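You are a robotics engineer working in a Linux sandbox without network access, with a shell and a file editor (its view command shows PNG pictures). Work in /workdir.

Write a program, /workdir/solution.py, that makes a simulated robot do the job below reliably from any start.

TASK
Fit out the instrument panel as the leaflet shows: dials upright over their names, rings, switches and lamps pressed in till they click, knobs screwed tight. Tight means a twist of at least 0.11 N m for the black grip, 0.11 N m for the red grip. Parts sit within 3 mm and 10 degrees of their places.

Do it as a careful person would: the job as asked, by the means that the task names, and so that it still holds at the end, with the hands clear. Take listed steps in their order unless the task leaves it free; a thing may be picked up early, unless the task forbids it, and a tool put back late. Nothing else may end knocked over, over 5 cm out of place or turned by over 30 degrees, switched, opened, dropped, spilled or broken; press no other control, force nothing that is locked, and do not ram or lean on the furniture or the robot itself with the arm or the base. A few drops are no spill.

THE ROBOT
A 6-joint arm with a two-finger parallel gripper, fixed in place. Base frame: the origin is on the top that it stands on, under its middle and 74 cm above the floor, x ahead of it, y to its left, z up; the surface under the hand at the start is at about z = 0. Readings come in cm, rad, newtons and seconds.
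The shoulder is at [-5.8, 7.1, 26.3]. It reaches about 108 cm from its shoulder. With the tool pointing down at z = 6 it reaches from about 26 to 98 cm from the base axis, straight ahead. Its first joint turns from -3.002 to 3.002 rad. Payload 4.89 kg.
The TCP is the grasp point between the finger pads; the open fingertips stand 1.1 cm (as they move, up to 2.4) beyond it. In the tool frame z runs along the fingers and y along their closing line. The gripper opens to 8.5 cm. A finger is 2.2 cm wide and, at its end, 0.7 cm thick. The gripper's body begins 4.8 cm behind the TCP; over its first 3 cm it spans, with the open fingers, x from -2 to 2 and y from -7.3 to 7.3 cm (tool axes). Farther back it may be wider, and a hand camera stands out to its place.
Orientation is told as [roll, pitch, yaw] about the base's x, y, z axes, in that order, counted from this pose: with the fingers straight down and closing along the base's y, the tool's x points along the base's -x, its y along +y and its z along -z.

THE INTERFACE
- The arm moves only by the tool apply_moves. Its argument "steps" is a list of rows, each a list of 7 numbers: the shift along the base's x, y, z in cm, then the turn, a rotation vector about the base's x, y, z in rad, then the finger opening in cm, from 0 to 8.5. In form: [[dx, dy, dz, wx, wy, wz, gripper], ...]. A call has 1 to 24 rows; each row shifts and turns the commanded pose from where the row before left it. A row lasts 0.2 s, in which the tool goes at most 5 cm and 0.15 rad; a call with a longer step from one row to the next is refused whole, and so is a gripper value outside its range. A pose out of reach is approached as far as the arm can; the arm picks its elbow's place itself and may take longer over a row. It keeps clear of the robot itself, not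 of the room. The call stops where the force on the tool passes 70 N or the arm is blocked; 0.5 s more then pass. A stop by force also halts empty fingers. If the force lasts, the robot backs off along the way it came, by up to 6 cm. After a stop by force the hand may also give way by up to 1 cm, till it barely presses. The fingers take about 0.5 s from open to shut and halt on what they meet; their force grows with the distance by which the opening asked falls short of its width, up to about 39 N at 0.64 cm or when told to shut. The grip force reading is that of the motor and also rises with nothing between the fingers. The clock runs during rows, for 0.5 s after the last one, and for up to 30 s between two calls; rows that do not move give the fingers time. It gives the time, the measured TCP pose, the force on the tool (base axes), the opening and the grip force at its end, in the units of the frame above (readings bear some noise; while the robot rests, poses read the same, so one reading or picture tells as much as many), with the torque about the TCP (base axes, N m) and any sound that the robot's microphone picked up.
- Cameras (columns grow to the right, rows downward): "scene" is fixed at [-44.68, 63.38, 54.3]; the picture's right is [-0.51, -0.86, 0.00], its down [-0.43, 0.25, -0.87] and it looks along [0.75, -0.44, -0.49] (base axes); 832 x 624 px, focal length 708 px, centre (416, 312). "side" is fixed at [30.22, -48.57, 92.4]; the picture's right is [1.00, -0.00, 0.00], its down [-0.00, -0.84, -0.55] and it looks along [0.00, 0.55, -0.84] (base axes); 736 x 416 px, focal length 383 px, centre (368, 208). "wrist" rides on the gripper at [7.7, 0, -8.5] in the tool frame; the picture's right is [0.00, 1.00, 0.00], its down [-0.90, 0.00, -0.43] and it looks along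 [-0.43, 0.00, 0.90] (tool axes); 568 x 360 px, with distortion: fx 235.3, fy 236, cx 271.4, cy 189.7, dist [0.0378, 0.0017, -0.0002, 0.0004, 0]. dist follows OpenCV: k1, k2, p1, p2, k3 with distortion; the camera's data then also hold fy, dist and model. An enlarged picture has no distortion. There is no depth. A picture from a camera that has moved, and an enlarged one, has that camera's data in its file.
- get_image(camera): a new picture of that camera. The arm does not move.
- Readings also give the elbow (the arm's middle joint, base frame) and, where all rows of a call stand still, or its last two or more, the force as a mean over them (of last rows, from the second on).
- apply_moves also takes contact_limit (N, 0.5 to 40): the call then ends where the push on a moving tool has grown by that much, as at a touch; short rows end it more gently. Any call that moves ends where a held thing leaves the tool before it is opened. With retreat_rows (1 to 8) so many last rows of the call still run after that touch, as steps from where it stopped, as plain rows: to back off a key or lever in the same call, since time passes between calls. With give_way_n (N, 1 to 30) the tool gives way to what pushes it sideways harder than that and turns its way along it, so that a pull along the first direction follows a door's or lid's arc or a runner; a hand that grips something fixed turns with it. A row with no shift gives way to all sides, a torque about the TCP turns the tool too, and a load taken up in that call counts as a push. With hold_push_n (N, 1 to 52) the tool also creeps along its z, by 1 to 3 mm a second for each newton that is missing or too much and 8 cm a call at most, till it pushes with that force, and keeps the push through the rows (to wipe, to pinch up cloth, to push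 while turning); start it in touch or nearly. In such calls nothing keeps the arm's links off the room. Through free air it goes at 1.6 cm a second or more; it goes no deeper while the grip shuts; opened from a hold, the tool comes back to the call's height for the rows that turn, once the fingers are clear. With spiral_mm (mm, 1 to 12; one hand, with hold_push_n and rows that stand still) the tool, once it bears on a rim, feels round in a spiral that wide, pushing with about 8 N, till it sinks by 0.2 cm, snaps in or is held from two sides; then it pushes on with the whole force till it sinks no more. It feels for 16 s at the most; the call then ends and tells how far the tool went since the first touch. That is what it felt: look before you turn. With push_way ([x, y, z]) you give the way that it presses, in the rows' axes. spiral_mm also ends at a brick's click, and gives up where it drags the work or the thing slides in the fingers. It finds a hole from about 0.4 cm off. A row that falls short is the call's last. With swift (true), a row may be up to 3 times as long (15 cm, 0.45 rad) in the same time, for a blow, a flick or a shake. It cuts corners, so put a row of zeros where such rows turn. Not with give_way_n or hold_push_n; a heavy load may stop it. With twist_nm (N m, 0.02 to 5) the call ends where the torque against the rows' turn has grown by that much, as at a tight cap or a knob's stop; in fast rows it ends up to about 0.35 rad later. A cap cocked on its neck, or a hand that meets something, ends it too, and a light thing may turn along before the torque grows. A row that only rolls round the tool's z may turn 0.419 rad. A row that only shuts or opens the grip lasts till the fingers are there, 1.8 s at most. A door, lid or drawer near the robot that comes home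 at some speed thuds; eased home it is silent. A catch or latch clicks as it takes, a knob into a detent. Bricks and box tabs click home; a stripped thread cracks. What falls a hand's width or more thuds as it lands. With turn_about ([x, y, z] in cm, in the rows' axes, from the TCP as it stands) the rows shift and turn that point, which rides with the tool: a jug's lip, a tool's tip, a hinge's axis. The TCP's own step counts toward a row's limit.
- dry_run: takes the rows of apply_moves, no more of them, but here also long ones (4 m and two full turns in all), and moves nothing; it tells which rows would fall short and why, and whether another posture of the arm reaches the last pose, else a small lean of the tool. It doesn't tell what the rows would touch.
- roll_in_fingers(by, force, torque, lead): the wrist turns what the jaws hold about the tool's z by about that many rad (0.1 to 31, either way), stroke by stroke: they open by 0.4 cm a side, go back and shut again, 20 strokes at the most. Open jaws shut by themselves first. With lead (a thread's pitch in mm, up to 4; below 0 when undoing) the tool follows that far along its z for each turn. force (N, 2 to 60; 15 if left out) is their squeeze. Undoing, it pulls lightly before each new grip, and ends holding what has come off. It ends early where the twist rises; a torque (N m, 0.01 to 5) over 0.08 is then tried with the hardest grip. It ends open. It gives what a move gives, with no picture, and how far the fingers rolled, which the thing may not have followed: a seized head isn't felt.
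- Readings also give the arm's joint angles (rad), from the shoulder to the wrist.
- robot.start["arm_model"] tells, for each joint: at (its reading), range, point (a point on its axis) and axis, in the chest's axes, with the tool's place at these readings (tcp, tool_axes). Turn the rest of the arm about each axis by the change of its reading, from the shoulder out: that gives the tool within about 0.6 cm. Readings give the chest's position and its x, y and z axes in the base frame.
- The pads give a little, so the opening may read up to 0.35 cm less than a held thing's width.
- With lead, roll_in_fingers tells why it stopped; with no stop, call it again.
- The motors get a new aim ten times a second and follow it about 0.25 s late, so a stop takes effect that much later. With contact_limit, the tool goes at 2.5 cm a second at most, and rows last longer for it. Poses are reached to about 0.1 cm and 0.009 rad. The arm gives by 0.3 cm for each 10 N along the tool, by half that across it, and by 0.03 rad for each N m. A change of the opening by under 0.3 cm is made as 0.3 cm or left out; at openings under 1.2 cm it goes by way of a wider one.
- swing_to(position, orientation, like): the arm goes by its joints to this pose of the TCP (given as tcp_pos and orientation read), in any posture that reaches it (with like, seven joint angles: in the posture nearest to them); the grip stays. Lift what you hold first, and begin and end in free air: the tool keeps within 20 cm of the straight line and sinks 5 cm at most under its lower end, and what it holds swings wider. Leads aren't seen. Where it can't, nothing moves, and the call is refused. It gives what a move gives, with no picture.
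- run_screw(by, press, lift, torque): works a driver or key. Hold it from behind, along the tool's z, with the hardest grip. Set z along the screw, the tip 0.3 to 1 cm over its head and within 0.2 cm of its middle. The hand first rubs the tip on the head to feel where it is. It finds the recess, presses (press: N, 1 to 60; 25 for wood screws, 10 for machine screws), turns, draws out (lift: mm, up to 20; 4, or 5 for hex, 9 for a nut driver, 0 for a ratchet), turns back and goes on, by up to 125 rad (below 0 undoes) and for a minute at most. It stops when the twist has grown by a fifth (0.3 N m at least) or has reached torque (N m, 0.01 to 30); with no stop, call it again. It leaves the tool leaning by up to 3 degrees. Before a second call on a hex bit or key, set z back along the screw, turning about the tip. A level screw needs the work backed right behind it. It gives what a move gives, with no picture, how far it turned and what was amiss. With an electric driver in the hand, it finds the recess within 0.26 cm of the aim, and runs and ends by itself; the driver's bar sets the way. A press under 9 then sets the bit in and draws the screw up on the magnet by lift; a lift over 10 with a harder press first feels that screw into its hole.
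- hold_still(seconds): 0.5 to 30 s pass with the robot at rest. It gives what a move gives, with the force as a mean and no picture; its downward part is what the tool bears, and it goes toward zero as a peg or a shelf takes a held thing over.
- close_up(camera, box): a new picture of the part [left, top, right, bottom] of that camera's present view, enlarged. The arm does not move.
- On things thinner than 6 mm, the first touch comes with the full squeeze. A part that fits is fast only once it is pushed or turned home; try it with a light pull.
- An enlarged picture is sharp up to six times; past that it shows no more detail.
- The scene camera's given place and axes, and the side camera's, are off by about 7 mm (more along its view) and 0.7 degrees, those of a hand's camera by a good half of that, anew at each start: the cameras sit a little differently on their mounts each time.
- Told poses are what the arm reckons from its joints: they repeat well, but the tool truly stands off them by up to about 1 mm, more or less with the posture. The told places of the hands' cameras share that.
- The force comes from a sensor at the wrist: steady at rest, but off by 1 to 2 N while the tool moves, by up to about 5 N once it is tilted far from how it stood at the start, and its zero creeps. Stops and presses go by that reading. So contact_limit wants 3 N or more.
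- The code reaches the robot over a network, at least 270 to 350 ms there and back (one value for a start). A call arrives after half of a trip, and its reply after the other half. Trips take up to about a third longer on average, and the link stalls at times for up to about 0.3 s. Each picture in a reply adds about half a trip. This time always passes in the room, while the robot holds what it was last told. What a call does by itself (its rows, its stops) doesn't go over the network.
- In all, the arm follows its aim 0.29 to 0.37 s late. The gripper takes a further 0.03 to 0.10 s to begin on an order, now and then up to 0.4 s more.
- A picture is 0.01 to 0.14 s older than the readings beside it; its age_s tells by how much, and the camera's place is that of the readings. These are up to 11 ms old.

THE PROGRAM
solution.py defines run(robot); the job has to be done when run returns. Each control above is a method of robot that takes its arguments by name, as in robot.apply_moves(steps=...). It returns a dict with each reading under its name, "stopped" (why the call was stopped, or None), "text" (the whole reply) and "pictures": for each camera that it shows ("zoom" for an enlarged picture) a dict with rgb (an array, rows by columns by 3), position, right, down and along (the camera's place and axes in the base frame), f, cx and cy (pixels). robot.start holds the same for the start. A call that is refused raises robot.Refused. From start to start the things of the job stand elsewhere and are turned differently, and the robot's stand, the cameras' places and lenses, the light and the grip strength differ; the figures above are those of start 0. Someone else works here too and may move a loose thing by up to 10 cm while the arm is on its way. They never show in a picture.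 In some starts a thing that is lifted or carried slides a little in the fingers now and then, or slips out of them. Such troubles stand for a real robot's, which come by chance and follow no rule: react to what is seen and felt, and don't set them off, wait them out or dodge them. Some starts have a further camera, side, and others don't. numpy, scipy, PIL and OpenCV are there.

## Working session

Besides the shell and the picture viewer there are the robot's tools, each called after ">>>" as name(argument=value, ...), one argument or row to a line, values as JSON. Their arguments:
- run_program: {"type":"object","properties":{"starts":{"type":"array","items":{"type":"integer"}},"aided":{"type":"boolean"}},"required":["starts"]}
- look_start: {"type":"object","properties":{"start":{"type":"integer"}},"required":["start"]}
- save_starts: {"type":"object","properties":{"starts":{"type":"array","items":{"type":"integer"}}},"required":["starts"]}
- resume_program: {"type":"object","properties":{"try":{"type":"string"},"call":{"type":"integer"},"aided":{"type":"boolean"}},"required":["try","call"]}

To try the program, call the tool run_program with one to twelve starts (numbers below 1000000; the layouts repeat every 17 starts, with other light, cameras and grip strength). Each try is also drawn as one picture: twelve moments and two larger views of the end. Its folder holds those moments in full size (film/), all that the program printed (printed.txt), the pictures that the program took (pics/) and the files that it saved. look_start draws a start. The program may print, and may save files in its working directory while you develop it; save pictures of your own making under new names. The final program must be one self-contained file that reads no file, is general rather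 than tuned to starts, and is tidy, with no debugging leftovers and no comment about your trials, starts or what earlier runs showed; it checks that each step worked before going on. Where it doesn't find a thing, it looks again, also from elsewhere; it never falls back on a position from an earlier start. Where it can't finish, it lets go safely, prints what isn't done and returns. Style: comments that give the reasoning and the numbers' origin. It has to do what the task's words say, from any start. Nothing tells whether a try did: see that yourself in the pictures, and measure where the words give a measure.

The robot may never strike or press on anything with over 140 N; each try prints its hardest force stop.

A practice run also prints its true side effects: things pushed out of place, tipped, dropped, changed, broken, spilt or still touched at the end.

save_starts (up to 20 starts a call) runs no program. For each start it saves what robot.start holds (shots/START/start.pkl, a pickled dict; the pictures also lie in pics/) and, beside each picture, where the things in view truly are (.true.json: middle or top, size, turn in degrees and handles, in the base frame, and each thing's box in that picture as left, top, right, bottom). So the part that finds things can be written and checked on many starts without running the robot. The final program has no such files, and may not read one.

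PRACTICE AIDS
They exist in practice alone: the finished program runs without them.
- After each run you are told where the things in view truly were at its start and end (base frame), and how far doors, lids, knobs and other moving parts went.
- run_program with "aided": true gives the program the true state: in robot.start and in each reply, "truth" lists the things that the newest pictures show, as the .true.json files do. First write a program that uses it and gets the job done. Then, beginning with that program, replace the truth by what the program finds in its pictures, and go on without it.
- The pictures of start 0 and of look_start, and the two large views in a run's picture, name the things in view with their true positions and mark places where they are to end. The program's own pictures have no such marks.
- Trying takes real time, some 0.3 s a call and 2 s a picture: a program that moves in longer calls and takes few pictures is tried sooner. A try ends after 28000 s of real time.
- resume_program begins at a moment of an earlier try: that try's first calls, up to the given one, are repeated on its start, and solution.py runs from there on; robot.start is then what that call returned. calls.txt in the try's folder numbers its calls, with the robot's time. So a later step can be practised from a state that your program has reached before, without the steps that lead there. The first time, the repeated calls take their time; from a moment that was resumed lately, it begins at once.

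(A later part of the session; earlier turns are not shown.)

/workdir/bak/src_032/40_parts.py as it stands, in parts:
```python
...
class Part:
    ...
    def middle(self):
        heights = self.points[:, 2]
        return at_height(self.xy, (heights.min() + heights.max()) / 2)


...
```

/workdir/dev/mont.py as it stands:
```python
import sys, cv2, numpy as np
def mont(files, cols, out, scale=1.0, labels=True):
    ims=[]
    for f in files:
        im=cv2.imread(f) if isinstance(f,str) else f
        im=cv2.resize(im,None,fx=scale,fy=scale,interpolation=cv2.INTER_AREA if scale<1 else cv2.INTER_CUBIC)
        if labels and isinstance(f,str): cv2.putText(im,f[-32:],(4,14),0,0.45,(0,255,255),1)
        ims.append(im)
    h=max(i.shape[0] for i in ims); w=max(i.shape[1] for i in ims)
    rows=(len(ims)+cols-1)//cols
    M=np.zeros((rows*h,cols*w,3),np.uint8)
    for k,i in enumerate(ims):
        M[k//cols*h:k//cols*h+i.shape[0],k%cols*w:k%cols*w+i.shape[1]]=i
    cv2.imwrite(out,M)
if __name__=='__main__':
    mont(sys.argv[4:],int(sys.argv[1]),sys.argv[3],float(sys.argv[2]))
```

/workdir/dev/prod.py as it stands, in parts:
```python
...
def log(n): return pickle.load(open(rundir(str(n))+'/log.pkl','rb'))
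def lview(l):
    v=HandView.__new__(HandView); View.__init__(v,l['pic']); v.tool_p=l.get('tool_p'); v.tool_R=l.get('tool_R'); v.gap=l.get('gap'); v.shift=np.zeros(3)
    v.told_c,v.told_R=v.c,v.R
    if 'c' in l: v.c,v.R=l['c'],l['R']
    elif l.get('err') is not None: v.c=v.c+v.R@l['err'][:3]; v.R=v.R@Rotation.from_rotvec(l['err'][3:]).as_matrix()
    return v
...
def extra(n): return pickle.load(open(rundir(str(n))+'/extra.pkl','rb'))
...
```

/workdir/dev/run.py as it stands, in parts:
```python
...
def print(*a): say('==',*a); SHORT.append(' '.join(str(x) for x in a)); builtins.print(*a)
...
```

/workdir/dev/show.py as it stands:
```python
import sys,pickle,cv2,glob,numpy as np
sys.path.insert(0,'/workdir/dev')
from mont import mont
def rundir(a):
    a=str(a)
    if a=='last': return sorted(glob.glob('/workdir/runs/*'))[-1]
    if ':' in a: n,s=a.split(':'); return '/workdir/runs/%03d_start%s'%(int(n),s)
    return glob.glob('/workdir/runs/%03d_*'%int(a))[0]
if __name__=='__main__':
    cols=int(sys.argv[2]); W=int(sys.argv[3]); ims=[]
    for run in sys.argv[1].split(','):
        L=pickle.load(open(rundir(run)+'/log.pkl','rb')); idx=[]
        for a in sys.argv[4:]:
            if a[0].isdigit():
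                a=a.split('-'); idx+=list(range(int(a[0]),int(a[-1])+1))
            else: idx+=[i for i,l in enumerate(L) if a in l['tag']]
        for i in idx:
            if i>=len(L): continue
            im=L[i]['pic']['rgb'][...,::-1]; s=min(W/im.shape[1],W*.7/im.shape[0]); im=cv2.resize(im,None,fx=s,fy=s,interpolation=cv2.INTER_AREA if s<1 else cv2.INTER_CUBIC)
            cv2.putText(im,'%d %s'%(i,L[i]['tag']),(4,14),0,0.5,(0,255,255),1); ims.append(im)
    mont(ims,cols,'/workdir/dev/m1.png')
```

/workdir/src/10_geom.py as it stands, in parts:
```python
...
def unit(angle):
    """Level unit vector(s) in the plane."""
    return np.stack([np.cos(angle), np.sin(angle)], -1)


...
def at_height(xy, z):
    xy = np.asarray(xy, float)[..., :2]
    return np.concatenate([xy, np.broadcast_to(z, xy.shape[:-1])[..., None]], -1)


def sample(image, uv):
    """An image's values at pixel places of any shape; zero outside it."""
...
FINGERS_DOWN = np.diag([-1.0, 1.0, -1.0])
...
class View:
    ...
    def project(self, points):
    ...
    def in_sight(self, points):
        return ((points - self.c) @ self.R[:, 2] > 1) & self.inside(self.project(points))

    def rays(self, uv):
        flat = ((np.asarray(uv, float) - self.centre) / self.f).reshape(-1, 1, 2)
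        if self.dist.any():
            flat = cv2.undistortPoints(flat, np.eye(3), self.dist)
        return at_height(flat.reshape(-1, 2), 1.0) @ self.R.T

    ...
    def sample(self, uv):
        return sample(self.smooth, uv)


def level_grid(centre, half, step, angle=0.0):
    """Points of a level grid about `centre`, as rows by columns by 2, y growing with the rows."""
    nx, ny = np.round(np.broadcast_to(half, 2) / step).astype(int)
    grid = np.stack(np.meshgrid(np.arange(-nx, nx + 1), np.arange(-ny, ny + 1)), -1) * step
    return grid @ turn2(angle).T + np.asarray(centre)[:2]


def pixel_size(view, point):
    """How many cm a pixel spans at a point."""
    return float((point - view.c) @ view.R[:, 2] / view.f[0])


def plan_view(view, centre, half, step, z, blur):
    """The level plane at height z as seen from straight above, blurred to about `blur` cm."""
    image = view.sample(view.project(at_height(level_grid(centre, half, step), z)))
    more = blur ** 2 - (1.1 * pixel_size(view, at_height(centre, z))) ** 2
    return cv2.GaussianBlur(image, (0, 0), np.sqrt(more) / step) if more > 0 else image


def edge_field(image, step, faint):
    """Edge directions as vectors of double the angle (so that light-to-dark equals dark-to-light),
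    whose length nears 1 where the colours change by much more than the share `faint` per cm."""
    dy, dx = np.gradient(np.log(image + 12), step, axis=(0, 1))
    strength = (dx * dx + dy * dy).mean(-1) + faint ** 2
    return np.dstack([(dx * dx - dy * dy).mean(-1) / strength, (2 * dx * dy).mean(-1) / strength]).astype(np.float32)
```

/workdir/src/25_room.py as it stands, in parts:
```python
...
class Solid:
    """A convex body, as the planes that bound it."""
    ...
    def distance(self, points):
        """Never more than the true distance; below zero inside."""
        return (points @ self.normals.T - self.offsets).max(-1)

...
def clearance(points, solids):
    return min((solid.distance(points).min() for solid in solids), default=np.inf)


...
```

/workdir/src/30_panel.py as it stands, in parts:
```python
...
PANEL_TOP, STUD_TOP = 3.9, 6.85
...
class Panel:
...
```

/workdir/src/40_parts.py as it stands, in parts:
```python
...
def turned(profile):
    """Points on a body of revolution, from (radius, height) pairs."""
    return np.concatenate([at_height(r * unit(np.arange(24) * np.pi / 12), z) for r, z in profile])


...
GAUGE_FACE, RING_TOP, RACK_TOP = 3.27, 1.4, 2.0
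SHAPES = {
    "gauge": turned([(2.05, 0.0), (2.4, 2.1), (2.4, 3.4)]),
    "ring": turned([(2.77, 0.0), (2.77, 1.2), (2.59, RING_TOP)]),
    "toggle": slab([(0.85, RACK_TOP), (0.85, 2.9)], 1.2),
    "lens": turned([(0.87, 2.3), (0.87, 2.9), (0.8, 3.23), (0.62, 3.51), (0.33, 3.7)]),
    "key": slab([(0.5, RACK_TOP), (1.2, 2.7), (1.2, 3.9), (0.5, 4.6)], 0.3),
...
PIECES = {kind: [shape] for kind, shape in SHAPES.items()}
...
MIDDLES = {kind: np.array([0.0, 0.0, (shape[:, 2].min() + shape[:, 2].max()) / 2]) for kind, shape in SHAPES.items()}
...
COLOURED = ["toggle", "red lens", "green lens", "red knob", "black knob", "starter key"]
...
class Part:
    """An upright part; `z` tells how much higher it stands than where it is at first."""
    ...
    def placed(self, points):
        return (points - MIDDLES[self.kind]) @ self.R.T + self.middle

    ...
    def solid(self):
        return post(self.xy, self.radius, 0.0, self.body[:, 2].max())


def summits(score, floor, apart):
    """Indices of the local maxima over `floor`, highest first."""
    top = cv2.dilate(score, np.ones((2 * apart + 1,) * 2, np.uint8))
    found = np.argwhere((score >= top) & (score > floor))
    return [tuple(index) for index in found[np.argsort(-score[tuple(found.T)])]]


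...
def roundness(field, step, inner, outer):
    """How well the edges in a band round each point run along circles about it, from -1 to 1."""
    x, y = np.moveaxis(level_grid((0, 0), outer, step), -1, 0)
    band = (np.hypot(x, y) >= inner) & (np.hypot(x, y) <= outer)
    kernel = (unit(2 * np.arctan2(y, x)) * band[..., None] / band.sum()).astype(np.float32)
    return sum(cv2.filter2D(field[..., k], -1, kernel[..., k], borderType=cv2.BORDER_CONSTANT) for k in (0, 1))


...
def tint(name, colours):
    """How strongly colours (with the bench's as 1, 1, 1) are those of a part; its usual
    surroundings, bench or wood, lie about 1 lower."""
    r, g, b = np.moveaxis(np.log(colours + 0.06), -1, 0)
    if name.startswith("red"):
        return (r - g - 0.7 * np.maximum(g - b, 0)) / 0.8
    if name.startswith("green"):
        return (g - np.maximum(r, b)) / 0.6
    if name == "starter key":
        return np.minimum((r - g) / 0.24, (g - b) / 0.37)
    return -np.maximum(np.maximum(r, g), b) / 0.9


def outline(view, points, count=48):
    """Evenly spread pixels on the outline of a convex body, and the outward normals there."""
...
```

View /workdir/dev/m1.png

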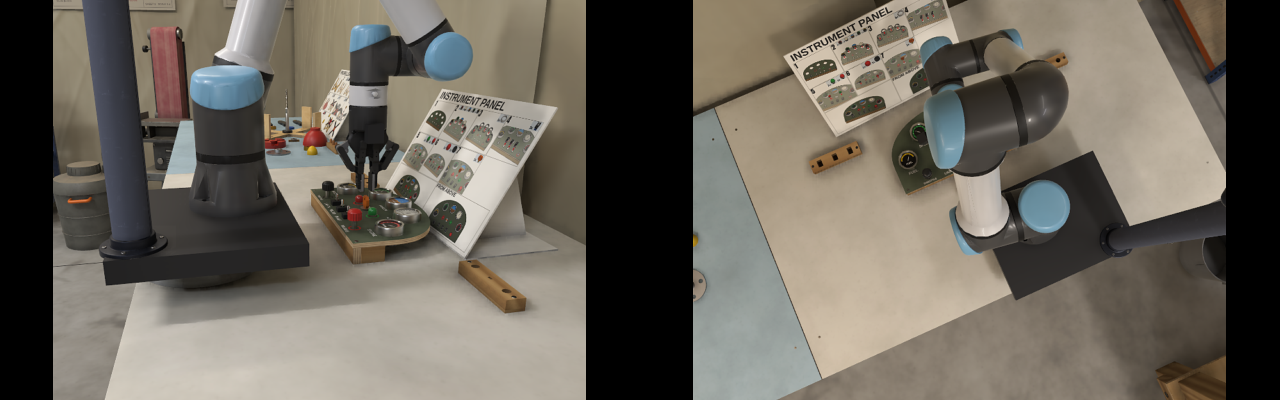

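```bash
cd /workdir/dev; cat > fits.py <<'EOF'
from prod import *
def cases(runs=('34:1','34:7','34:13','35:7005','35:7007'),kinds=None):
    for r in runs:
        L,E=log(r),extra(r)
        for k,f in enumerate(E.get('fits',[])):
            if kinds and f['name'].split()[-1] not in kinds: continue
            views=[lview(L[i]) for i in f['ids']]
            known=[Part(n,xy,a,1,z) for n,xy,a,z in f['known']]
            T={}
            for i in f['ids']:
                for t in L[i]['truth'] or []:
                    if t['name']==f['name'] and all(kn.kind!=f['name'].split()[-1] or np.linalg.norm(kn.xy-t['centre'][:2])>1.2 for kn in known):
                        T.setdefault(tuple(np.round(t['centre']).tolist()),[t,0])[1]+=1
            yield dict(run=r,k=k,name=f['name'],views=views,known=known,solids=[Solid(n,o) for n,o in f['solids']],white=E['white'],T=list(T.values()),old=f,close=len(f['places'])<=2,panel=Panel(*E['panel']))
def centre_of(c):
    # the point that the zoomed views share
    A=np.zeros((3,3)); b=np.zeros(3)
    for v in c['views']:
        d=v.rays(np.array([v.size/2]))[0]; d/=np.linalg.norm(d); M=np.eye(3)-np.outer(d,d); A+=M; b+=M@v.c
    return np.linalg.solve(A,b)
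if __name__=='__main__':
    for c in cases(kinds=sys.argv[1].split(',')):
        f=c['old']; P=np.array(f['places'])
        s=' | '.join('%s t%s n%d rank %s err %.1f'%(t['centre'],t.get('tilt'),n,(lambda d: int(d.argmin()) if d.min()<1.8 else '-')(np.linalg.norm(P[:,:2]-t['centre'][:2],axis=1)),np.linalg.norm(f['middle']-t['centre'])) for t,n in c['T'])
        print(c['run'],c['k'],f['ids'][0],'C' if c['close'] else 'w',f['middle'].round(1),'%.2f'%f['score'],s)
EOF
python3 fits.py ring | cut -c1-170 | head -70; echo; python3 fits.py toggle | cut -c1-170 | head -60
```

```text
34:1 6 56 w [37.3 14.5  5.2] 0.68 [37.3, 14.5, 5.4] t14 n3 rank 0 err 0.2
34:1 7 59 C [37.3 14.6  5.3] 0.73 [37.3, 14.5, 5.4] t14 n3 rank 0 err 0.1
34:1 8 62 w [33.5 36.1  0.8] 0.48 [33.6, 36.1, 0.8] t0 n3 rank 0 err 0.1
34:1 9 65 C [33.5 36.1  0.7] 0.66 [33.6, 36.1, 0.8] t0 n3 rank 0 err 0.1
34:1 10 74 w [ 33.6 -16.3   0.8] 0.53 [33.6, -16.4, 0.8] t0 n3 rank 0 err 0.1
34:1 11 77 C [ 33.6 -16.3   0.7] 0.69 [33.6, -16.4, 0.8] t0 n3 rank 0 err 0.1
34:1 12 89 w [33.6 -3.7  4.7] 0.45 [19.7, -4.4, 0.8] t0 n2 rank 0 err 14.5
34:1 13 91 C [33.5 -3.3  4.9] 0.39 [19.7, -4.4, 0.8] t0 n3 rank - err 14.5
34:1 14 94 w [33.6 -3.7  4.7] 0.46 [19.7, -4.4, 0.8] t0 n3 rank 1 err 14.4
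34:1 15 97 C [33.4 -3.4  4.8] 0.38 [19.7, -4.4, 0.8] t0 n3 rank - err 14.3
34:1 16 100 w [33.   1.9  6.7] 0.17 [19.7, -4.4, 0.8] t0 n3 rank - err 15.8
34:1 17 103 w [ 14.2 -10.7   2.8] 0.21 [19.7, -4.4, 0.8] t0 n3 rank - err 8.5
34:1 18 106 w [33.5 -4.   5. ] 0.41 [19.7, -4.4, 0.8] t0 n3 rank - err 14.4
34:1 19 109 C [33.5 -4.   4.9] 0.42 [19.7, -4.4, 0.8] t0 n3 rank - err 14.4
34:1 20 112 w [  9.7 -24.1   9.4] 0.22 [19.7, -4.4, 0.8] t0 n3 rank - err 23.7
34:1 21 115 w [41.3 10.9  6. ] 0.35 [19.7, -4.4, 0.8] t0 n3 rank - err 27.0
34:1 22 118 C [40.9 10.   6.3] 0.26 [19.7, -4.4, 0.8] t0 n3 rank - err 26.2
34:1 23 121 w [ 46.7 -23.7   4. ] 0.27 [19.7, -4.4, 0.8] t0 n3 rank - err 33.4
34:7 16 89 w [22.5 24.4  5.4] 0.70 [22.5, 24.5, 5.5] t17 n3 rank 0 err 0.2
34:7 17 92 C [22.4 24.4  5.3] 0.75 [22.5, 24.5, 5.5] t17 n3 rank 0 err 0.2
34:7 18 95 w [13.1 34.9  0.7] 0.39 [12.5, 35.1, 0.8] t0 n3 rank 0 err 0.6
34:7 19 98 C [12.4 35.1  0.7] 0.66 [12.5, 35.1, 0.8] t0 n3 rank 0 err 0.1
34:13 8 68 w [33.5 -4.   4.8] 0.42 [39.1, -9.9, 0.8] t0 n3 rank 0 err 9.1
34:13 9 71 C [33.4 -3.5  4.7] 0.39 [39.1, -9.9, 0.8] t0 n3 rank - err 9.4
34:13 10 74 w [39.5  2.2  4.6] 0.44 [39.1, -9.9, 0.8] t0 n3 rank 0 err 12.7
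34:13 11 77 C [39.4  2.3  4.6] 0.34 [39.1, -9.9, 0.8] t0 n3 rank - err 12.8
34:13 12 80 w [39.6 -9.8  1. ] 0.44 [39.1, -9.9, 0.8] t0 n3 rank 2 err 0.5
34:13 13 83 C [39.1 -9.9  0.7] 0.68 [39.1, -9.9, 0.8] t0 n3 rank 0 err 0.1
34:13 14 95 w [33.7 -3.8  4.7] 0.46 [20.6, -4.5, 0.8] t180 n3 rank 1 err 13.7
34:13 15 98 C [33.6 -3.7  4.7] 0.41 [20.6, -4.5, 0.8] t180 n3 rank - err 13.6
34:13 16 101 w [33.7 -3.8  4.7] 0.47 [20.6, -4.5, 0.8] t180 n3 rank 1 err 13.7
34:13 17 104 C [33.6 -3.9  4.7] 0.37 [20.6, -4.5, 0.8] t180 n3 rank - err 13.6
34:13 18 107 w [33.8 -3.4  4.8] 0.46 [20.6, -4.5, 0.8] t180 n3 rank - err 13.9
34:13 19 110 C [33.5 -3.7  4.7] 0.38 [20.6, -4.5, 0.8] t180 n3 rank - err 13.5
34:13 20 113 w [36.   9.5  6.6] 0.19 [20.6, -4.5, 0.8] t180 n3 rank - err 21.6
34:13 21 116 w [ 37.7 -31.4   4.2] 0.19 [20.6, -4.5, 0.8] t180 n3 rank - err 32.0
34:13 22 119 w [39.9 17.   6.1] 0.30 [20.6, -4.5, 0.8] t180 n3 rank - err 29.4
34:13 23 122 C [40.1 17.7  6.3] 0.29 [20.6, -4.5, 0.8] t180 n3 rank - err 30.0
34:13 24 125 w [ 40.7 -33.5   0.7] 0.23 [20.6, -4.5, 0.8] t180 n3 rank - err 35.3
34:13 25 128 w [ 21.  -16.5   2.8] 0.25 [20.6, -4.5, 0.8] t180 n3 rank - err 12.2
35:7005 0 39 w [ 32.  -17.1   0.8] 0.46 [31.7, -17.6, 0.8] t0 n3 rank 0 err 0.5
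35:7005 1 42 C [ 32.3 -17.2   0.8] 0.42 [31.7, -17.6, 0.8] t0 n3 rank 0 err 0.7
35:7005 2 45 w [ 32.2 -17.4   0.8] 0.49 [31.7, -17.6, 0.8] t0 n3 rank 0 err 0.5
35:7005 3 48 C [ 31.7 -17.6   0.7] 0.70 [31.7, -17.6, 0.8] t0 n3 rank 0 err 0.1

34:1 24 132 w [40.9 37.7  6.6] 0.22 [47.9, 25.9, 0.9] t78 n3 rank - err 14.9
34:1 25 135 w [51.9 34.7  2.6] 0.31 [47.9, 25.9, 0.9] t78 n3 rank 1 err 9.9
34:1 26 138 C [51.4 33.3  3.3] 0.16 [47.9, 25.9, 0.9] t78 n3 rank - err 8.5
34:1 27 141 w [28.  14.3  4.2] 0.22 [47.9, 25.9, 0.9] t78 n3 rank - err 23.2
34:1 28 144 w [43.1 46.6  1.5] 0.42 [47.9, 25.9, 0.9] t78 n3 rank - err 21.2
34:1 29 147 C [43.1 46.4  1.5] 0.41 [47.9, 25.9, 0.9] t78 n3 rank - err 21.1
34:1 30 150 w [25.4 34.4  7.2] 0.27 [47.9, 25.9, 0.9] t78 n3 rank - err 24.9
34:1 31 153 w [40.  13.2  5.9] 0.22 [47.9, 25.9, 0.9] t78 n3 rank - err 15.8
34:1 32 156 w [27.9 20.2  4.4] 0.23 [47.9, 25.9, 0.9] t78 n3 rank - err 21.1
34:1 33 163 w [43.5 46.5  2.7] 0.24 [47.9, 25.9, 0.9] t78 n3 rank - err 21.1
34:1 34 171 w [43.2 42.3  1.5] 0.42 [47.9, 25.9, 0.9] t78 n3 rank - err 17.1 | [57.8, 52.6, 1.3] t76 n3 rank - err 17.8
34:1 35 174 C [43.2 42.2  1.5] 0.39 [47.9, 25.9, 0.9] t78 n3 rank - err 17.0 | [57.8, 52.6, 1.3] t76 n3 rank - err 17.9
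34:1 36 177 w [43.2 46.4  1.4] 0.40 [47.9, 25.9, 0.9] t78 n3 rank - err 21.0 | [57.8, 52.6, 1.3] t76 n3 rank - err 15.9
34:1 37 180 C [43.2 46.7  1.5] 0.39 [47.9, 25.9, 0.9] t78 n3 rank - err 21.4 | [57.8, 52.6, 1.3] t76 n3 rank - err 15.7
34:1 38 183 w [43.3 37.4  3. ] 0.27 [47.9, 25.9, 0.9] t78 n3 rank 0 err 12.6 | [57.8, 52.6, 1.3] t76 n3 rank - err 21.0
34:1 39 186 w [46.4 48.1  3.1] 0.28 [47.9, 25.9, 0.9] t78 n3 rank - err 22.3 | [57.8, 52.6, 1.3] t76 n3 rank - err 12.4
34:1 40 189 w [29.4 33.6  5.9] 0.25 [47.9, 25.9, 0.9] t78 n3 rank - err 20.7 | [57.8, 52.6, 1.3] t76 n3 rank - err 34.5
34:1 41 192 w [30.4 24.5  7.9] 0.20 [47.9, 25.9, 0.9] t78 n3 rank - err 18.9 | [57.8, 52.6, 1.3] t76 n3 rank - err 39.8
34:1 42 198 w [39.6 18.   6.1] 0.24 [47.9, 25.9, 0.9] t78 n3 rank - err 12.6 | [57.8, 52.6, 1.3] t76 n3 rank - err 39.4
34:1 43 204 w [28.   5.4  4.3] 0.24 [47.9, 25.9, 0.9] t78 n3 rank - err 28.7 | [57.8, 52.6, 1.3] t76 n3 rank - err 55.9
34:1 44 224 w [39.8  6.3  5.3] 0.23 [47.9, 25.9, 0.9] t78 n3 rank - err 21.7 | [57.8, 52.6, 1.3] t76 n3 rank - err 49.8
34:1 45 227 w [27.9 20.2  4.4] 0.23 [47.9, 25.9, 0.9] t78 n3 rank - err 21.1 | [57.8, 52.6, 1.3] t76 n3 rank - err 44.2
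34:1 46 230 w [40.   5.7  4.8] 0.23 [47.9, 25.9, 0.9] t78 n3 rank - err 22.1 | [57.8, 52.6, 1.3] t76 n3 rank - err 50.3
34:1 47 233 w [30.5 24.5  7.8] 0.21 [47.9, 25.9, 0.9] t78 n3 rank - err 18.8 | [57.8, 52.6, 1.3] t76 n3 rank - err 39.7
34:1 48 236 w [33.9 -3.7  6.1] 0.24 [47.9, 25.9, 0.9] t78 n3 rank - err 33.2 | [57.8, 52.6, 1.3] t76 n3 rank - err 61.4
34:1 49 239 w [34.6 24.   5.9] 0.23 [47.9, 25.9, 0.9] t78 n3 rank 0 err 14.3 | [57.8, 52.6, 1.3] t76 n3 rank - err 37.1
34:1 50 242 w [ 43.7 -16.5   2.2] 0.21 [47.9, 25.9, 0.9] t78 n3 rank - err 42.6 | [57.8, 52.6, 1.3] t76 n3 rank - err 70.5
34:1 51 279 w [39.5 17.3  6.1] 0.23 [47.9, 25.9, 0.9] t78 n3 rank - err 13.1 | [57.8, 52.6, 1.3] t76 n3 rank - err 40.0
34:1 52 282 w [35.3 -0.4  5. ] 0.23 [47.9, 25.9, 0.9] t78 n3 rank - err 29.5 | [57.8, 52.6, 1.3] t76 n3 rank - err 57.7
34:1 53 285 w [40.2  5.6  5.3] 0.22 [47.9, 25.9, 0.9] t78 n3 rank - err 22.2 | [57.8, 52.6, 1.3] t76 n3 rank - err 50.4
34:1 54 288 w [35.3 21.5  6. ] 0.20 [47.9, 25.9, 0.9] t78 n3 rank - err 14.3 | [57.8, 52.6, 1.3] t76 n3 rank - err 38.7
34:1 55 291 w [28.1  5.8  4.3] 0.24 [47.9, 25.9, 0.9] t78 n3 rank - err 28.4 | [57.8, 52.6, 1.3] t76 n3 rank - err 55.5
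34:1 56 294 w [43.4 37.6  2.8] 0.23 [47.9, 25.9, 0.9] t78 n3 rank 0 err 12.7 | [57.8, 52.6, 1.3] t76 n3 rank - err 20.9
34:1 57 297 w [41.6  5.1  5.7] 0.18 [47.9, 25.9, 0.9] t78 n3 rank - err 22.2 | [57.8, 52.6, 1.3] t76 n3 rank - err 50.4
34:1 58 318 w [40.5  6.7  5.8] 0.19 [47.9, 25.9, 0.9] t78 n3 rank - err 21.1 | [57.8, 52.6, 1.3] t76 n3 rank - err 49.2
34:1 59 321 w [28.  19.8  4.8] 0.22 [47.9, 25.9, 0.9] t78 n3 rank - err 21.2 | [57.8, 52.6, 1.3] t76 n3 rank - err 44.5
34:1 60 324 w [40.2  5.7  4.9] 0.23 [47.9, 25.9, 0.9] t78 n3 rank - err 22.0 | [57.8, 52.6, 1.3] t76 n3 rank - err 50.2
34:1 61 327 w [30.3 24.5  7.9] 0.20 [47.9, 25.9, 0.9] t78 n3 rank - err 18.9 | [57.8, 52.6, 1.3] t76 n3 rank - err 39.8
34:1 62 330 w [33.9 -3.8  6.1] 0.25 [47.9, 25.9, 0.9] t78 n3 rank - err 33.2 | [57.8, 52.6, 1.3] t76 n3 rank - err 61.4
34:1 63 333 w [34.6 24.   5.9] 0.24 [47.9, 25.9, 0.9] t78 n3 rank 0 err 14.3 | [57.8, 52.6, 1.3] t76 n3 rank - err 37.1
34:1 64 336 w [48.3 -0.7  8.9] 0.26 [47.9, 25.9, 0.9] t78 n3 rank - err 27.8 | [57.8, 52.6, 1.3] t76 n3 rank - err 54.7
34:7 20 121 w [19.8 19.8  4.5] 0.24 [23.2, 20.9, 4.9] t78 n3 rank 3 err 3.6
34:7 21 124 w [27.1 12.7  4.3] 0.26 [23.2, 20.9, 4.9] t78 n3 rank 5 err 9.1
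34:7 22 127 w [27.3 13.2  4.9] 0.25 [23.2, 20.9, 4.9] t78 n3 rank - err 8.7
34:7 23 131 w [42.   3.9  5.9] 0.20 [23.2, 20.9, 4.9] t78 n3 rank - err 25.4
34:7 24 134 w [23.5 23.6  5.6] 0.30 [23.2, 20.9, 4.9] t78 n3 rank - err 2.9
34:7 25 137 w [42.5 21.3  2.3] 0.24 [23.2, 20.9, 4.9] t78 n3 rank - err 19.5
34:7 26 140 w [19.8 -1.5  7.4] 0.25 [23.2, 20.9, 4.9] t78 n3 rank - err 22.8
34:7 27 162 w [40.2 10.6  5. ] 0.25 [23.2, 20.9, 4.9] t78 n3 rank 3 err 19.9
34:7 28 165 w [23.2 20.9  4.9] 0.53 [23.2, 20.9, 4.9] t78 n3 rank 4 err 0.0
34:7 29 168 C [23.2 20.9  4.9] 0.57 [23.2, 20.9, 4.9] t78 n3 rank 0 err 0.0
34:13 26 141 w [43.7 46.6  1.5] 0.41 
34:13 27 144 C [43.1 46.6  1.5] 0.41 
34:13 28 147 w [43.1 46.6  1.5] 0.42 
34:13 29 150 C [43.1 46.6  1.5] 0.40 
34:13 30 153 w [34.6 24.   5.9] 0.24 
34:13 31 156 w [21.8 38.6  0.9] 0.57 
34:13 32 159 C [21.8 38.6  1. ] 0.61 
```

```bash
cd /workdir/dev; cat > fv.py <<'EOF'
from fits import *
want=[tuple(a.split('/')) for a in sys.argv[1:]]
rows=[]
for c in cases(runs=sorted({w[0] for w in want})):
    if (c['run'],str(c['k'])) in want:
        ims=[]
        for v in c['views']:
            im=v.rgb[...,::-1].copy()
            for t,n in c['T']: cv2.circle(im,tuple(v.project(np.array(t['centre'])).astype(int).tolist()),45,(255,0,255),1)
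            ims.append(cv2.resize(im,(540,342)))
        while len(ims)<3: ims.append(ims[0]*0)
        rows.append(np.hstack(ims))
cv2.imwrite('m1.png',np.vstack(rows))
EOF
python3 fv.py 34:1/14 34:13/14 34:1/25 34:7/20
```

```text
(no output)
```

View /workdir/dev/m1.png

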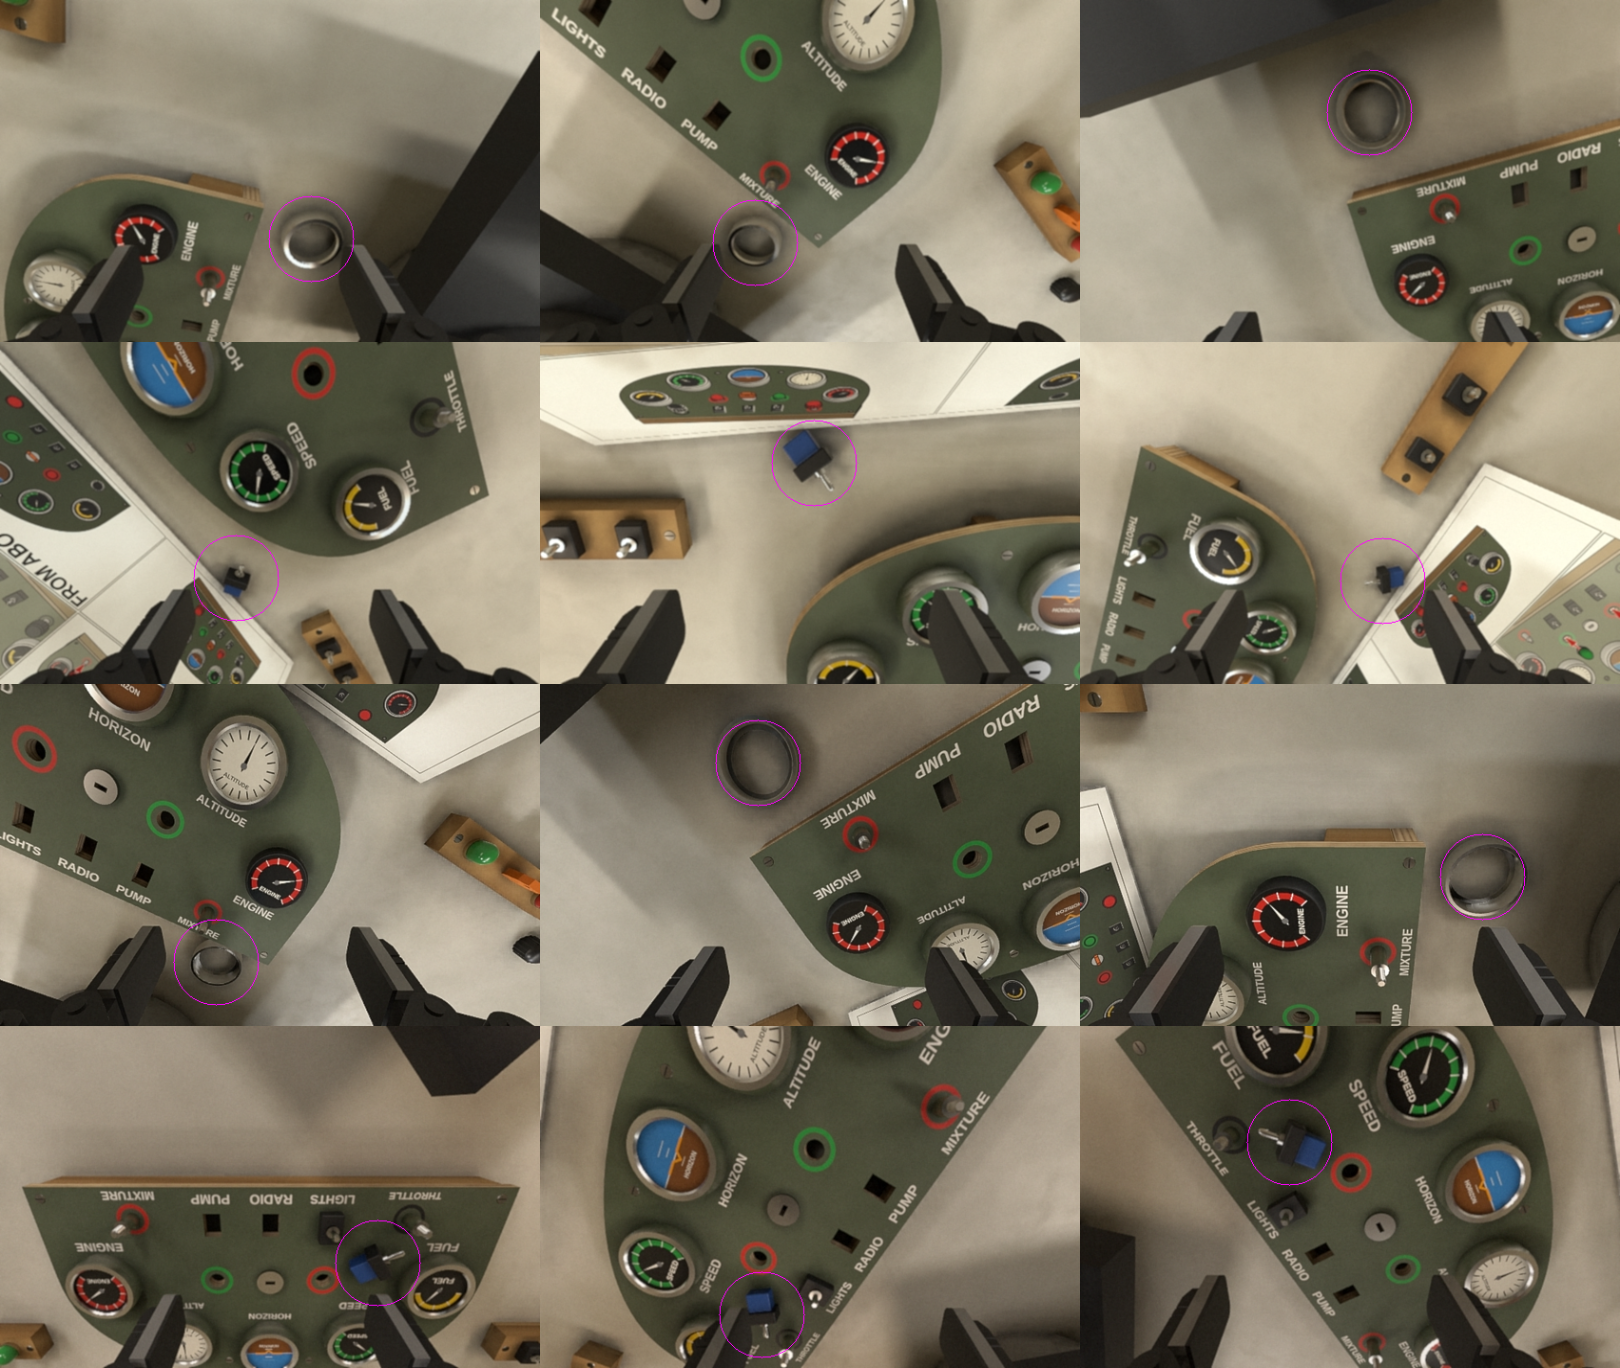

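```bash
cd /workdir; cat > src/45_fallen.py <<'EOF'


# --- A part that has fallen: it may lie any way up, on anything ------------------------------

# Circles on its top (+1) or underside (-1), as radius, height and side: they tell which way up it is.
CIRCLES = {"gauge": [(2.23, GAUGE_FACE, 1), (2.05, 0.0, -1)], "knob": [(0.3, 0.0, -1)],
           "ring": [(2.61, RING_TOP, 1), (2.24, RING_TOP, 1), (2.11, 1.28, 1), (2.45, 0.0, -1), (2.77, 0.0, -1)]}
# The score over which a fit in wide pictures is worth a close look, and over which that one counts.
# A ring needs more, since a bare dial passes for one with up to 0.45.
FALLEN_MAYBE, FALLEN_SURE, FALLEN_RING_SURE = 0.3, 0.42, 0.52
# The stages of refining: poses kept, the spread of turns, the step of shifts, and the blur.
STAGES = [(24, 0.2, 0.15, 0.16), (10, 0.12, 0.1, 0.1), (5, 0.07, 0.06, 0.06), (3, 0.04, 0.03, 0.04), (1, 0.02, 0.02, 0.03)]


class Fallen(Part):
    """A part in any attitude."""
    fallen = True

    def __init__(self, name, middle, R, score=0.0):
        super().__init__(name, middle[:2], 0.0, score, middle[2] - MIDDLES[name.split()[-1]][2])
        self.R, self.tilt = R, np.arccos(np.clip(R[2, 2], -1, 1))
        if abs(R[2, self.across]) > abs(R[2, 1 - self.across]) + 0.3:
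            self.across = 1 - self.across

    def edges(self, view, solids):
        """Pixels on its edges in a picture, their normals, and the number of the piece that each bounds.
        Pieces hide one another, and a stem may have sunk into one of the solids."""
        pieces = [(number, self.placed(piece)) for number, piece in enumerate(PIECES[self.kind])]
        found, outlines = [], []
        for number, piece in sorted(pieces, key=lambda entry: np.linalg.norm(entry[1].mean(0) - view.c)):
            if number and clearance(piece.mean(0), solids) < 0:
                continue
            uv, normals = outline(view, piece, 32)
            shown = np.ones(len(uv), bool)
            for nearer, outwards in outlines:
                shown &= ((uv[:, None] - nearer) * outwards).sum(-1).max(1) > 0
            outlines.append((uv, normals))
            found.append((uv[shown], normals[shown], np.full(shown.sum(), number)))
        for radius, height, side in CIRCLES.get(self.kind, []):
            if side * self.R[:, 2] @ (view.c - self.middle) > 3:
                found.append((*outline(view, self.placed(turned([(radius, height)])), 16), np.full(16, -1)))
        return [np.concatenate(column) for column in zip(*found)]


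def paints(name):
    """The plain colours of a part's pieces, by their numbers."""
    return {0: name, 2: "blue"} if name == "toggle" else {0: name} if name in COLOURED else {}


def likely_places(views, name, white, centre, half, count):
    """Where the views agree on a patch of one of the part's colours or, for dials and rings, on round
    edges.  Each place comes with the point of the part, counted from its middle, that would lie there."""
    kind, step, heights = name.split()[-1], 0.125, np.arange(0.5, 8.1, 0.5)
    grid, found = level_grid(centre, half, step), []

    def answer(view, z, paint):
        image, shown = plan_view(view, centre, half, step, z, 0.12), view.in_sight(at_height(grid, z))
        if paint is None:
            return roundness(edge_field(image, step, 0.4) * shown[..., None], step, 2.0, 2.8)
        colour = np.clip(tint(paint, image / white), 0, 2) * shown
        return cv2.GaussianBlur(colour, (0, 0), 0.6 / step) - cv2.GaussianBlur(colour, (0, 0), 1.2 / step)

    for number, paint in (paints(name) or {0: None}).items():
        answers = np.array([[answer(view, z, paint) for view in views] for z in heights], np.float32)
        layers = answers.mean(1) + answers.min(1)
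        anchor = PIECES[kind][number].mean(0) - MIDDLES[kind] if number else np.zeros(3)
        found += [(at_height(grid[index], heights[layers[:, index[0], index[1]].argmax()]), anchor)
                  for index in summits(layers.max(0), 0.05, 8)[:count]]
    return found


class FallenFit:
    """Scores poses of a part by how well edges run where it would have them, and by its colours ending
    there.  It cannot reach into the `solids`, nor be one of the `known` parts."""

    def __init__(self, views, name, white, solids, known):
        self.views, self.name, self.white, self.solids = views, name, white, solids
        self.kind = name.split()[-1]
        self.size = np.ptp(SHAPES[self.kind], axis=0).max()
        self.taken = [part.middle for part in known if part.kind == self.kind]

    def pictures(self, place, blur):
        """Per view: edge directions, tints, where the hand isn't, and how far from an edge to test a tint."""
        found = []
        for view in self.views:
            pixel = pixel_size(view, place)
            image = cv2.GaussianBlur(view.smooth, (0, 0), max(blur / pixel, 0.3))
            tints = {number: np.float32(tint(paint, image / self.white)) for number, paint in paints(self.name).items()}
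            found.append((view, edge_field(image, pixel, 0.5), tints, np.float32(view.hand == 0), (1.5 * blur + 0.05) / pixel))
        return found

    def best_shift(self, middle, R, shifts, pictures):
        part, scores = Fallen(self.name, middle, R), 0.0
        near = [solid for solid in self.solids if solid.distance(middle) < self.size]
        for view, field, tints, free, width in pictures:
            uv, normals, numbers = part.edges(view, near)
            moves = (view.project(middle + shifts) - view.project(middle))[:, None]
            uv = uv + moves
            weights = sample(free, uv)
            ways = unit(2 * np.arctan2(normals[:, 1], normals[:, 0]))
            evidence, total = ((sample(field, uv) * ways).sum(-1) * weights).sum(1), weights.sum(1)
            for number, colour in tints.items():
                own = numbers == number
                rim, out = uv[:, own], width * normals[own]
                core = view.project(part.placed(PIECES[self.kind][number].mean(0))) + moves
                inside = np.minimum(sample(colour, rim - out), sample(colour, (rim + core) / 2))
                evidence += (np.tanh(1.5 * (inside - sample(colour, rim + out))) * weights[:, own]).sum(1)
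                total += weights[:, own].sum(1)
            scores += evidence / (total + 8) / len(pictures)    # a few points alone prove little
        corners = PIECES[self.kind][0]
        points = part.placed(np.r_[corners, corners * [0, 0, 1]] if self.kind == "toggle" else corners) + shifts[:, None]
        depth = -np.min([solid.distance(points).min(1) for solid in near] + [part.foot + shifts[:, 2]], axis=0)
        scores -= 0.5 * np.maximum(depth - 0.15, 0)
        for other in self.taken:
            scores -= np.linalg.norm(middle + shifts - other, axis=1) < 0.3 * self.size
        return Fallen(self.name, middle + shifts[scores.argmax()], R, scores.max())

    def best(self, places):
        """The best pose near one of the places.  Attitudes all round are tried on blurred pictures; the
        best are refined by ever smaller random changes on ever sharper ones."""
        random, flat = np.random.default_rng(0), [np.eye(3), FINGERS_DOWN]
        cube = np.stack(np.meshgrid(*[np.arange(-2, 3)] * 3), -1).reshape(-1, 3)
        pictures = self.pictures(places[0][0], 0.04 * self.size + 0.08)
        attitudes = flat + list(Rotation.random(400 if self.kind in ("toggle", "key") else 150, random).as_matrix())
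        parts = [self.best_shift(place - R @ anchor, R, cube * [0.08, 0.08, 0.18] * self.size, pictures)
                 for place, anchor in places for R in attitudes]
        for count, turn, shift, blur in STAGES:
            pictures = self.pictures(places[0][0], blur)
            if count == 3 and self.kind in CIRCLES:
                # Round parts mostly come to rest flat, where their many circles mislead the refining.
                shifts = at_height(level_grid((0, 0), 1.2, 0.08).reshape(-1, 2), 0.0)
                parts += [self.best_shift(at_height(place, z) + MIDDLES[self.kind], R, shifts, pictures)
                          for place, _ in places for z in (0.0, PANEL_TOP) for R in flat]
            parts = sorted(parts, key=lambda part: -part.score)[:count]
            for index, part in enumerate(parts):
                part = self.best_shift(part.middle, part.R, cube * shift, pictures)
                for change in Rotation.from_rotvec(random.normal(0, turn, (16, 3))).as_matrix():
                    trial = self.best_shift(part.middle, change @ part.R, cube * shift, pictures)
                    part = trial if trial.score > part.score else part
                parts[index] = part
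        # Heights are the least sure: what is nearly on the bench or on the panel is taken to rest there.
        part = parts[0]
        drop = min(part.foot, part.foot - PANEL_TOP, key=abs)
        return Fallen(self.name, part.middle - [0, 0, drop * (abs(drop) < 0.4)], part.R, part.score)
EOF
python3 - <<'EOF'
def sub(f,a,b):
    s=open(f).read(); assert s.count(a)==1,(f,a,s.count(a)); open(f,'w').write(s.replace(a,b))
sub('src/40_parts.py','''    if name == "starter key":
        return np.minimum((r''','''    if name == "blue":
        return (b - r) / 0.7
    if name == "starter key":
        return np.minimum((r''')
EOF
cd dev; cat > ft.py <<'EOF'
from fits import *
import time
from multiprocessing import Pool
cv2.setNumThreads(1)
def one(c):
    f=c['old']; P=np.array(f['places']); t0=time.time()
    if c['close']: cen,half,n=centre_of(c),3.5,2
    else: cen,half,n=np.r_[(P[:,:2].min(0)+P[:,:2].max(0))/2,2.5],11.0,14 if c['name']!='toggle' else 7
    if c['close']: cen=f['middle']
    T=[t for t,k in c['T'] if abs(np.array(t['centre'][:2])-cen[:2]).max()<half]
    places=likely_places(c['views'],c['name'],c['white'],cen,half,n)
    if not places: return '%s %d none'%(c['run'],c['k'])
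    p=FallenFit(c['views'],c['name'],c['white'],c['solids'],c['known']).best(places)
    s=' | '.join('%s t%s err %.1f'%(t['centre'],t.get('tilt'),np.linalg.norm(p.middle-t['centre'])) for t in T)
    return '%s %d %s %s old %.2f d %.1f new %s t%.0f %.2f %s %.0fs'%(c['run'],c['k'],c['name'][:7],'C' if c['close'] else 'w',f['score'],np.linalg.norm(p.middle-f['middle']),p.middle.round(1),np.degrees(p.tilt),p.score,s,time.time()-t0)
C=list(cases(kinds=sys.argv[1].split(',')))
if len(sys.argv)>2: C=[c for c in C if eval(sys.argv[2])]
def job(i): return one(C[i])
with Pool(2) as pool:
    for r in pool.imap(job,range(len(C))): print(r,flush=True)
EOF
OMP_NUM_THREADS=1 OPENBLAS_NUM_THREADS=1 timeout 560 python3 ft.py ring | cut -c1-150
```

```text
34:1 6 bezel r w old 0.68 d 0.0 new [37.3 14.5  5.3] t14 0.68 [37.3, 14.5, 5.4] t14 err 0.1 23s
34:1 7 bezel r C old 0.73 d 0.0 new [37.3 14.6  5.3] t15 0.73 [37.3, 14.5, 5.4] t14 err 0.1 9s
34:1 8 bezel r w old 0.48 d 0.0 new [33.5 36.1  0.8] t3 0.49 [33.6, 36.1, 0.8] t0 err 0.1 17s
34:1 9 bezel r C old 0.66 d 0.0 new [33.5 36.1  0.7] t0 0.65 [33.6, 36.1, 0.8] t0 err 0.1 4s
34:1 10 bezel r w old 0.53 d 0.0 new [ 33.6 -16.3   0.8] t2 0.53 [33.6, -16.4, 0.8] t0 err 0.1 16s
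34:1 11 bezel r C old 0.69 d 0.0 new [ 33.6 -16.3   0.7] t1 0.68 [33.6, -16.4, 0.8] t0 err 0.1 4s
34:1 12 bezel r w old 0.45 d 14.5 new [19.7 -4.3  0.7] t1 0.62 [19.7, -4.4, 0.8] t0 err 0.1 14s
34:1 13 bezel r C old 0.39 d 0.1 new [33.5 -3.4  4.9] t5 0.40  7s
34:1 14 bezel r w old 0.46 d 14.5 new [19.7 -4.3  0.7] t1 0.57 [19.7, -4.4, 0.8] t0 err 0.1 17s
34:1 15 bezel r C old 0.38 d 0.2 new [33.5 -3.6  4.7] t3 0.40  6s
34:1 16 bezel r w old 0.17 d 17.1 new [39.2 17.8  6.4] t8 0.37  26s
34:1 17 bezel r w old 0.21 d 20.8 new [33.7 -3.5  5.2] t13 0.41  14s
34:1 18 bezel r w old 0.41 d 0.4 new [33.6 -3.7  4.7] t2 0.41  19s
34:1 19 bezel r C old 0.42 d 0.2 new [33.5 -4.   4.7] t3 0.41  9s
34:1 20 bezel r w old 0.22 d 0.1 new [  9.8 -24.1   9.4] t109 0.21  15s
34:1 21 bezel r w old 0.35 d 0.1 new [41.3 10.9  6.1] t4 0.35  19s
34:1 22 bezel r C old 0.26 d 0.1 new [41.   9.9  6.3] t20 0.26  13s
34:1 23 bezel r w old 0.27 d 0.5 new [ 46.6 -24.    3.6] t69 0.26  20s
34:7 16 bezel r w old 0.70 d 0.0 new [22.5 24.4  5.4] t17 0.70 [22.5, 24.5, 5.5] t17 err 0.2 26s
34:7 17 bezel r C old 0.75 d 0.0 new [22.4 24.4  5.4] t16 0.75 [22.5, 24.5, 5.5] t17 err 0.2 7s
34:7 18 bezel r w old 0.39 d 0.8 new [12.4 35.1  0.9] t4 0.43 [12.5, 35.1, 0.8] t0 err 0.2 28s
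34:7 19 bezel r C old 0.66 d 0.0 new [12.4 35.1  0.7] t1 0.66 [12.5, 35.1, 0.8] t0 err 0.1 4s
34:13 8 bezel r w old 0.42 d 9.1 new [39.1 -9.9  0.8] t2 0.55 [39.1, -9.9, 0.8] t0 err 0.0 34s
34:13 9 bezel r C old 0.39 d 0.3 new [33.5 -3.8  4.7] t3 0.39  12s
34:13 10 bezel r w old 0.44 d 12.7 new [39.1 -9.9  0.8] t1 0.56 [39.1, -9.9, 0.8] t0 err 0.0 33s
34:13 11 bezel r C old 0.34 d 0.2 new [39.4  2.1  4.7] t2 0.36  11s
34:13 12 bezel r w old 0.44 d 0.5 new [39.1 -9.9  0.7] t1 0.58  31s
34:13 13 bezel r C old 0.68 d 0.0 new [39.1 -9.9  0.7] t0 0.68 [39.1, -9.9, 0.8] t0 err 0.1 6s
34:13 14 bezel r w old 0.46 d 13.7 new [20.6 -4.5  0.8] t179 0.59 [20.6, -4.5, 0.8] t180 err 0.1 17s
34:13 15 bezel r C old 0.41 d 0.1 new [33.4 -3.7  4.7] t2 0.39  6s
34:13 16 bezel r w old 0.47 d 13.7 new [20.6 -4.5  0.8] t178 0.66 [20.6, -4.5, 0.8] t180 err 0.0 18s
34:13 17 bezel r C old 0.37 d 0.2 new [33.5 -3.8  4.7] t3 0.36  9s
34:13 18 bezel r w old 0.46 d 0.4 new [33.9 -3.7  4.7] t3 0.45  18s
34:13 19 bezel r C old 0.38 d 0.1 new [33.5 -3.5  4.6] t0 0.38  6s
34:13 20 bezel r w old 0.19 d 4.8 new [40.6 10.6  6.3] t7 0.36  20s
34:13 21 bezel r w old 0.19 d 22.8 new [ 29.1 -10.2   3.8] t117 0.34  11s
34:13 22 bezel r w old 0.30 d 9.2 new [47.6 12.2  5.4] t65 0.31  29s
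34:13 23 bezel r C old 0.29 d 7.4 new [43.9 23.6  3.8] t125 0.32  8s
34:13 24 bezel r w old 0.23 d 0.0 new [ 40.7 -33.5   0.8] t178 0.23  35s
34:13 25 bezel r w old 0.25 d 0.2 new [ 21.  -16.7   2.8] t99 0.25  22s
35:7005 0 bezel r w old 0.46 d 0.5 new [ 31.7 -17.6   0.8] t3 0.56 [31.7, -17.6, 0.8] t0 err 0.0 20s
35:7005 1 bezel r C old 0.42 d 0.7 new [ 31.7 -17.6   0.7] t0 0.70 [31.7, -17.6, 0.8] t0 err 0.1 7s
35:7005 2 bezel r w old 0.49 d 0.5 new [ 31.7 -17.6   0.7] t0 0.55 [31.7, -17.6, 0.8] t0 err 0.1 20s
35:7005 3 bezel r C old 0.70 d 0.0 new [ 31.7 -17.6   0.7] t0 0.70 [31.7, -17.6, 0.8] t0 err 0.1 5s
```

```bash
cd /workdir/dev; OMP_NUM_THREADS=1 OPENBLAS_NUM_THREADS=1 timeout 570 python3 ft.py toggle "c['run']!='34:1' or c['k']<41" | cut -c1-150
```

```text
34:1 24 toggle w old 0.22 d 17.4 new [42.4 20.4  4.9] t33 0.17  18s
34:1 25 toggle w old 0.31 d 9.4 new [47.4 26.6  2. ] t86 0.18 [47.9, 25.9, 0.9] t78 err 1.4 30s
34:1 26 toggle C old 0.16 d 6.1 new [47.6 28.5  3.9] t68 0.20  14s
34:1 27 toggle w old 0.22 d 1.6 new [27.4 15.4  5.2] t30 0.16  16s
34:1 28 toggle w old 0.42 d 0.2 new [43.3 46.5  1.5] t90 0.28  29s
34:1 29 toggle C old 0.41 d 5.2 new [42.6 43.9  6. ] t19 0.23  12s
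34:1 30 toggle w old 0.27 d 16.9 new [41.8 37.1  4.1] t129 0.16  22s
34:1 31 toggle w old 0.22 d 10.8 new [43.1  2.9  4.9] t30 0.16  38s
34:1 32 toggle w old 0.23 d 0.3 new [28.  19.9  4.6] t18 0.22  15s
34:1 33 toggle w old 0.24 d 0.8 new [43.5 47.3  2.9] t30 0.20  19s
34:1 34 toggle w old 0.42 d 4.8 new [43.3 37.5  1.4] t88 0.26  30s
34:1 35 toggle C old 0.39 d 1.4 new [43.4 41.9  2.9] t10 0.21  11s
34:1 36 toggle w old 0.40 d 0.4 new [43.6 46.5  1.5] t91 0.28  27s
34:1 37 toggle C old 0.39 d 1.4 new [43.4 46.4  2.9] t11 0.21  9s
34:1 38 toggle w old 0.27 d 0.6 new [43.3 36.8  2.9] t27 0.22 [47.9, 25.9, 0.9] t78 err 12.0 24s
34:1 39 toggle w old 0.28 d 5.2 new [46.2 43.1  1.4] t105 0.23  18s
34:1 40 toggle w old 0.25 d 7.6 new [26.5 26.7  4.2] t0 0.19  19s
34:7 20 toggle w old 0.24 d 3.6 new [23.2 20.9  4.9] t78 0.55 [23.2, 20.9, 4.9] t78 err 0.0 33s
34:7 21 toggle w old 0.26 d 9.1 new [23.2 20.9  4.9] t79 0.50 [23.2, 20.9, 4.9] t78 err 0.0 22s
34:7 22 toggle w old 0.25 d 8.7 new [23.2 20.9  4.9] t78 0.52  27s
34:7 23 toggle w old 0.20 d 12.6 new [37.1 15.4  4.9] t79 0.20  28s
34:7 24 toggle w old 0.30 d 2.1 new [23.9 21.8  4.7] t131 0.29  29s
34:7 25 toggle w old 0.24 d 5.9 new [39.1 18.3  6. ] t29 0.19  32s
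34:7 26 toggle w old 0.25 d 17.5 new [37.1 -0.2  4.6] t27 0.28  21s
34:7 27 toggle w old 0.25 d 19.9 new [23.2 20.9  5. ] t79 0.53 [23.2, 20.9, 4.9] t78 err 0.1 27s
34:7 28 toggle w old 0.53 d 0.0 new [23.2 20.9  4.9] t79 0.58 [23.2, 20.9, 4.9] t78 err 0.0 35s
34:7 29 toggle C old 0.57 d 0.0 new [23.2 20.9  4.9] t76 0.62 [23.2, 20.9, 4.9] t78 err 0.0 12s
34:13 26 toggle w old 0.41 d 22.4 new [46.8 24.4  2.7] t168 0.21  23s
34:13 27 toggle C old 0.41 d 0.2 new [43.3 46.5  1.5] t97 0.24  8s
34:13 28 toggle w old 0.42 d 0.5 new [43.6 46.5  1.4] t91 0.31  25s
34:13 29 toggle C old 0.40 d 0.2 new [43.3 46.5  1.5] t98 0.25  9s
34:13 30 toggle w old 0.24 d 0.0 new [34.7 24.   5.9] t18 0.23  26s
34:13 31 toggle w old 0.57 d 0.0 new [21.8 38.6  0.9] t80 0.58  26s
34:13 32 toggle C old 0.61 d 0.0 new [21.8 38.6  1. ] t79 0.65  18s
```

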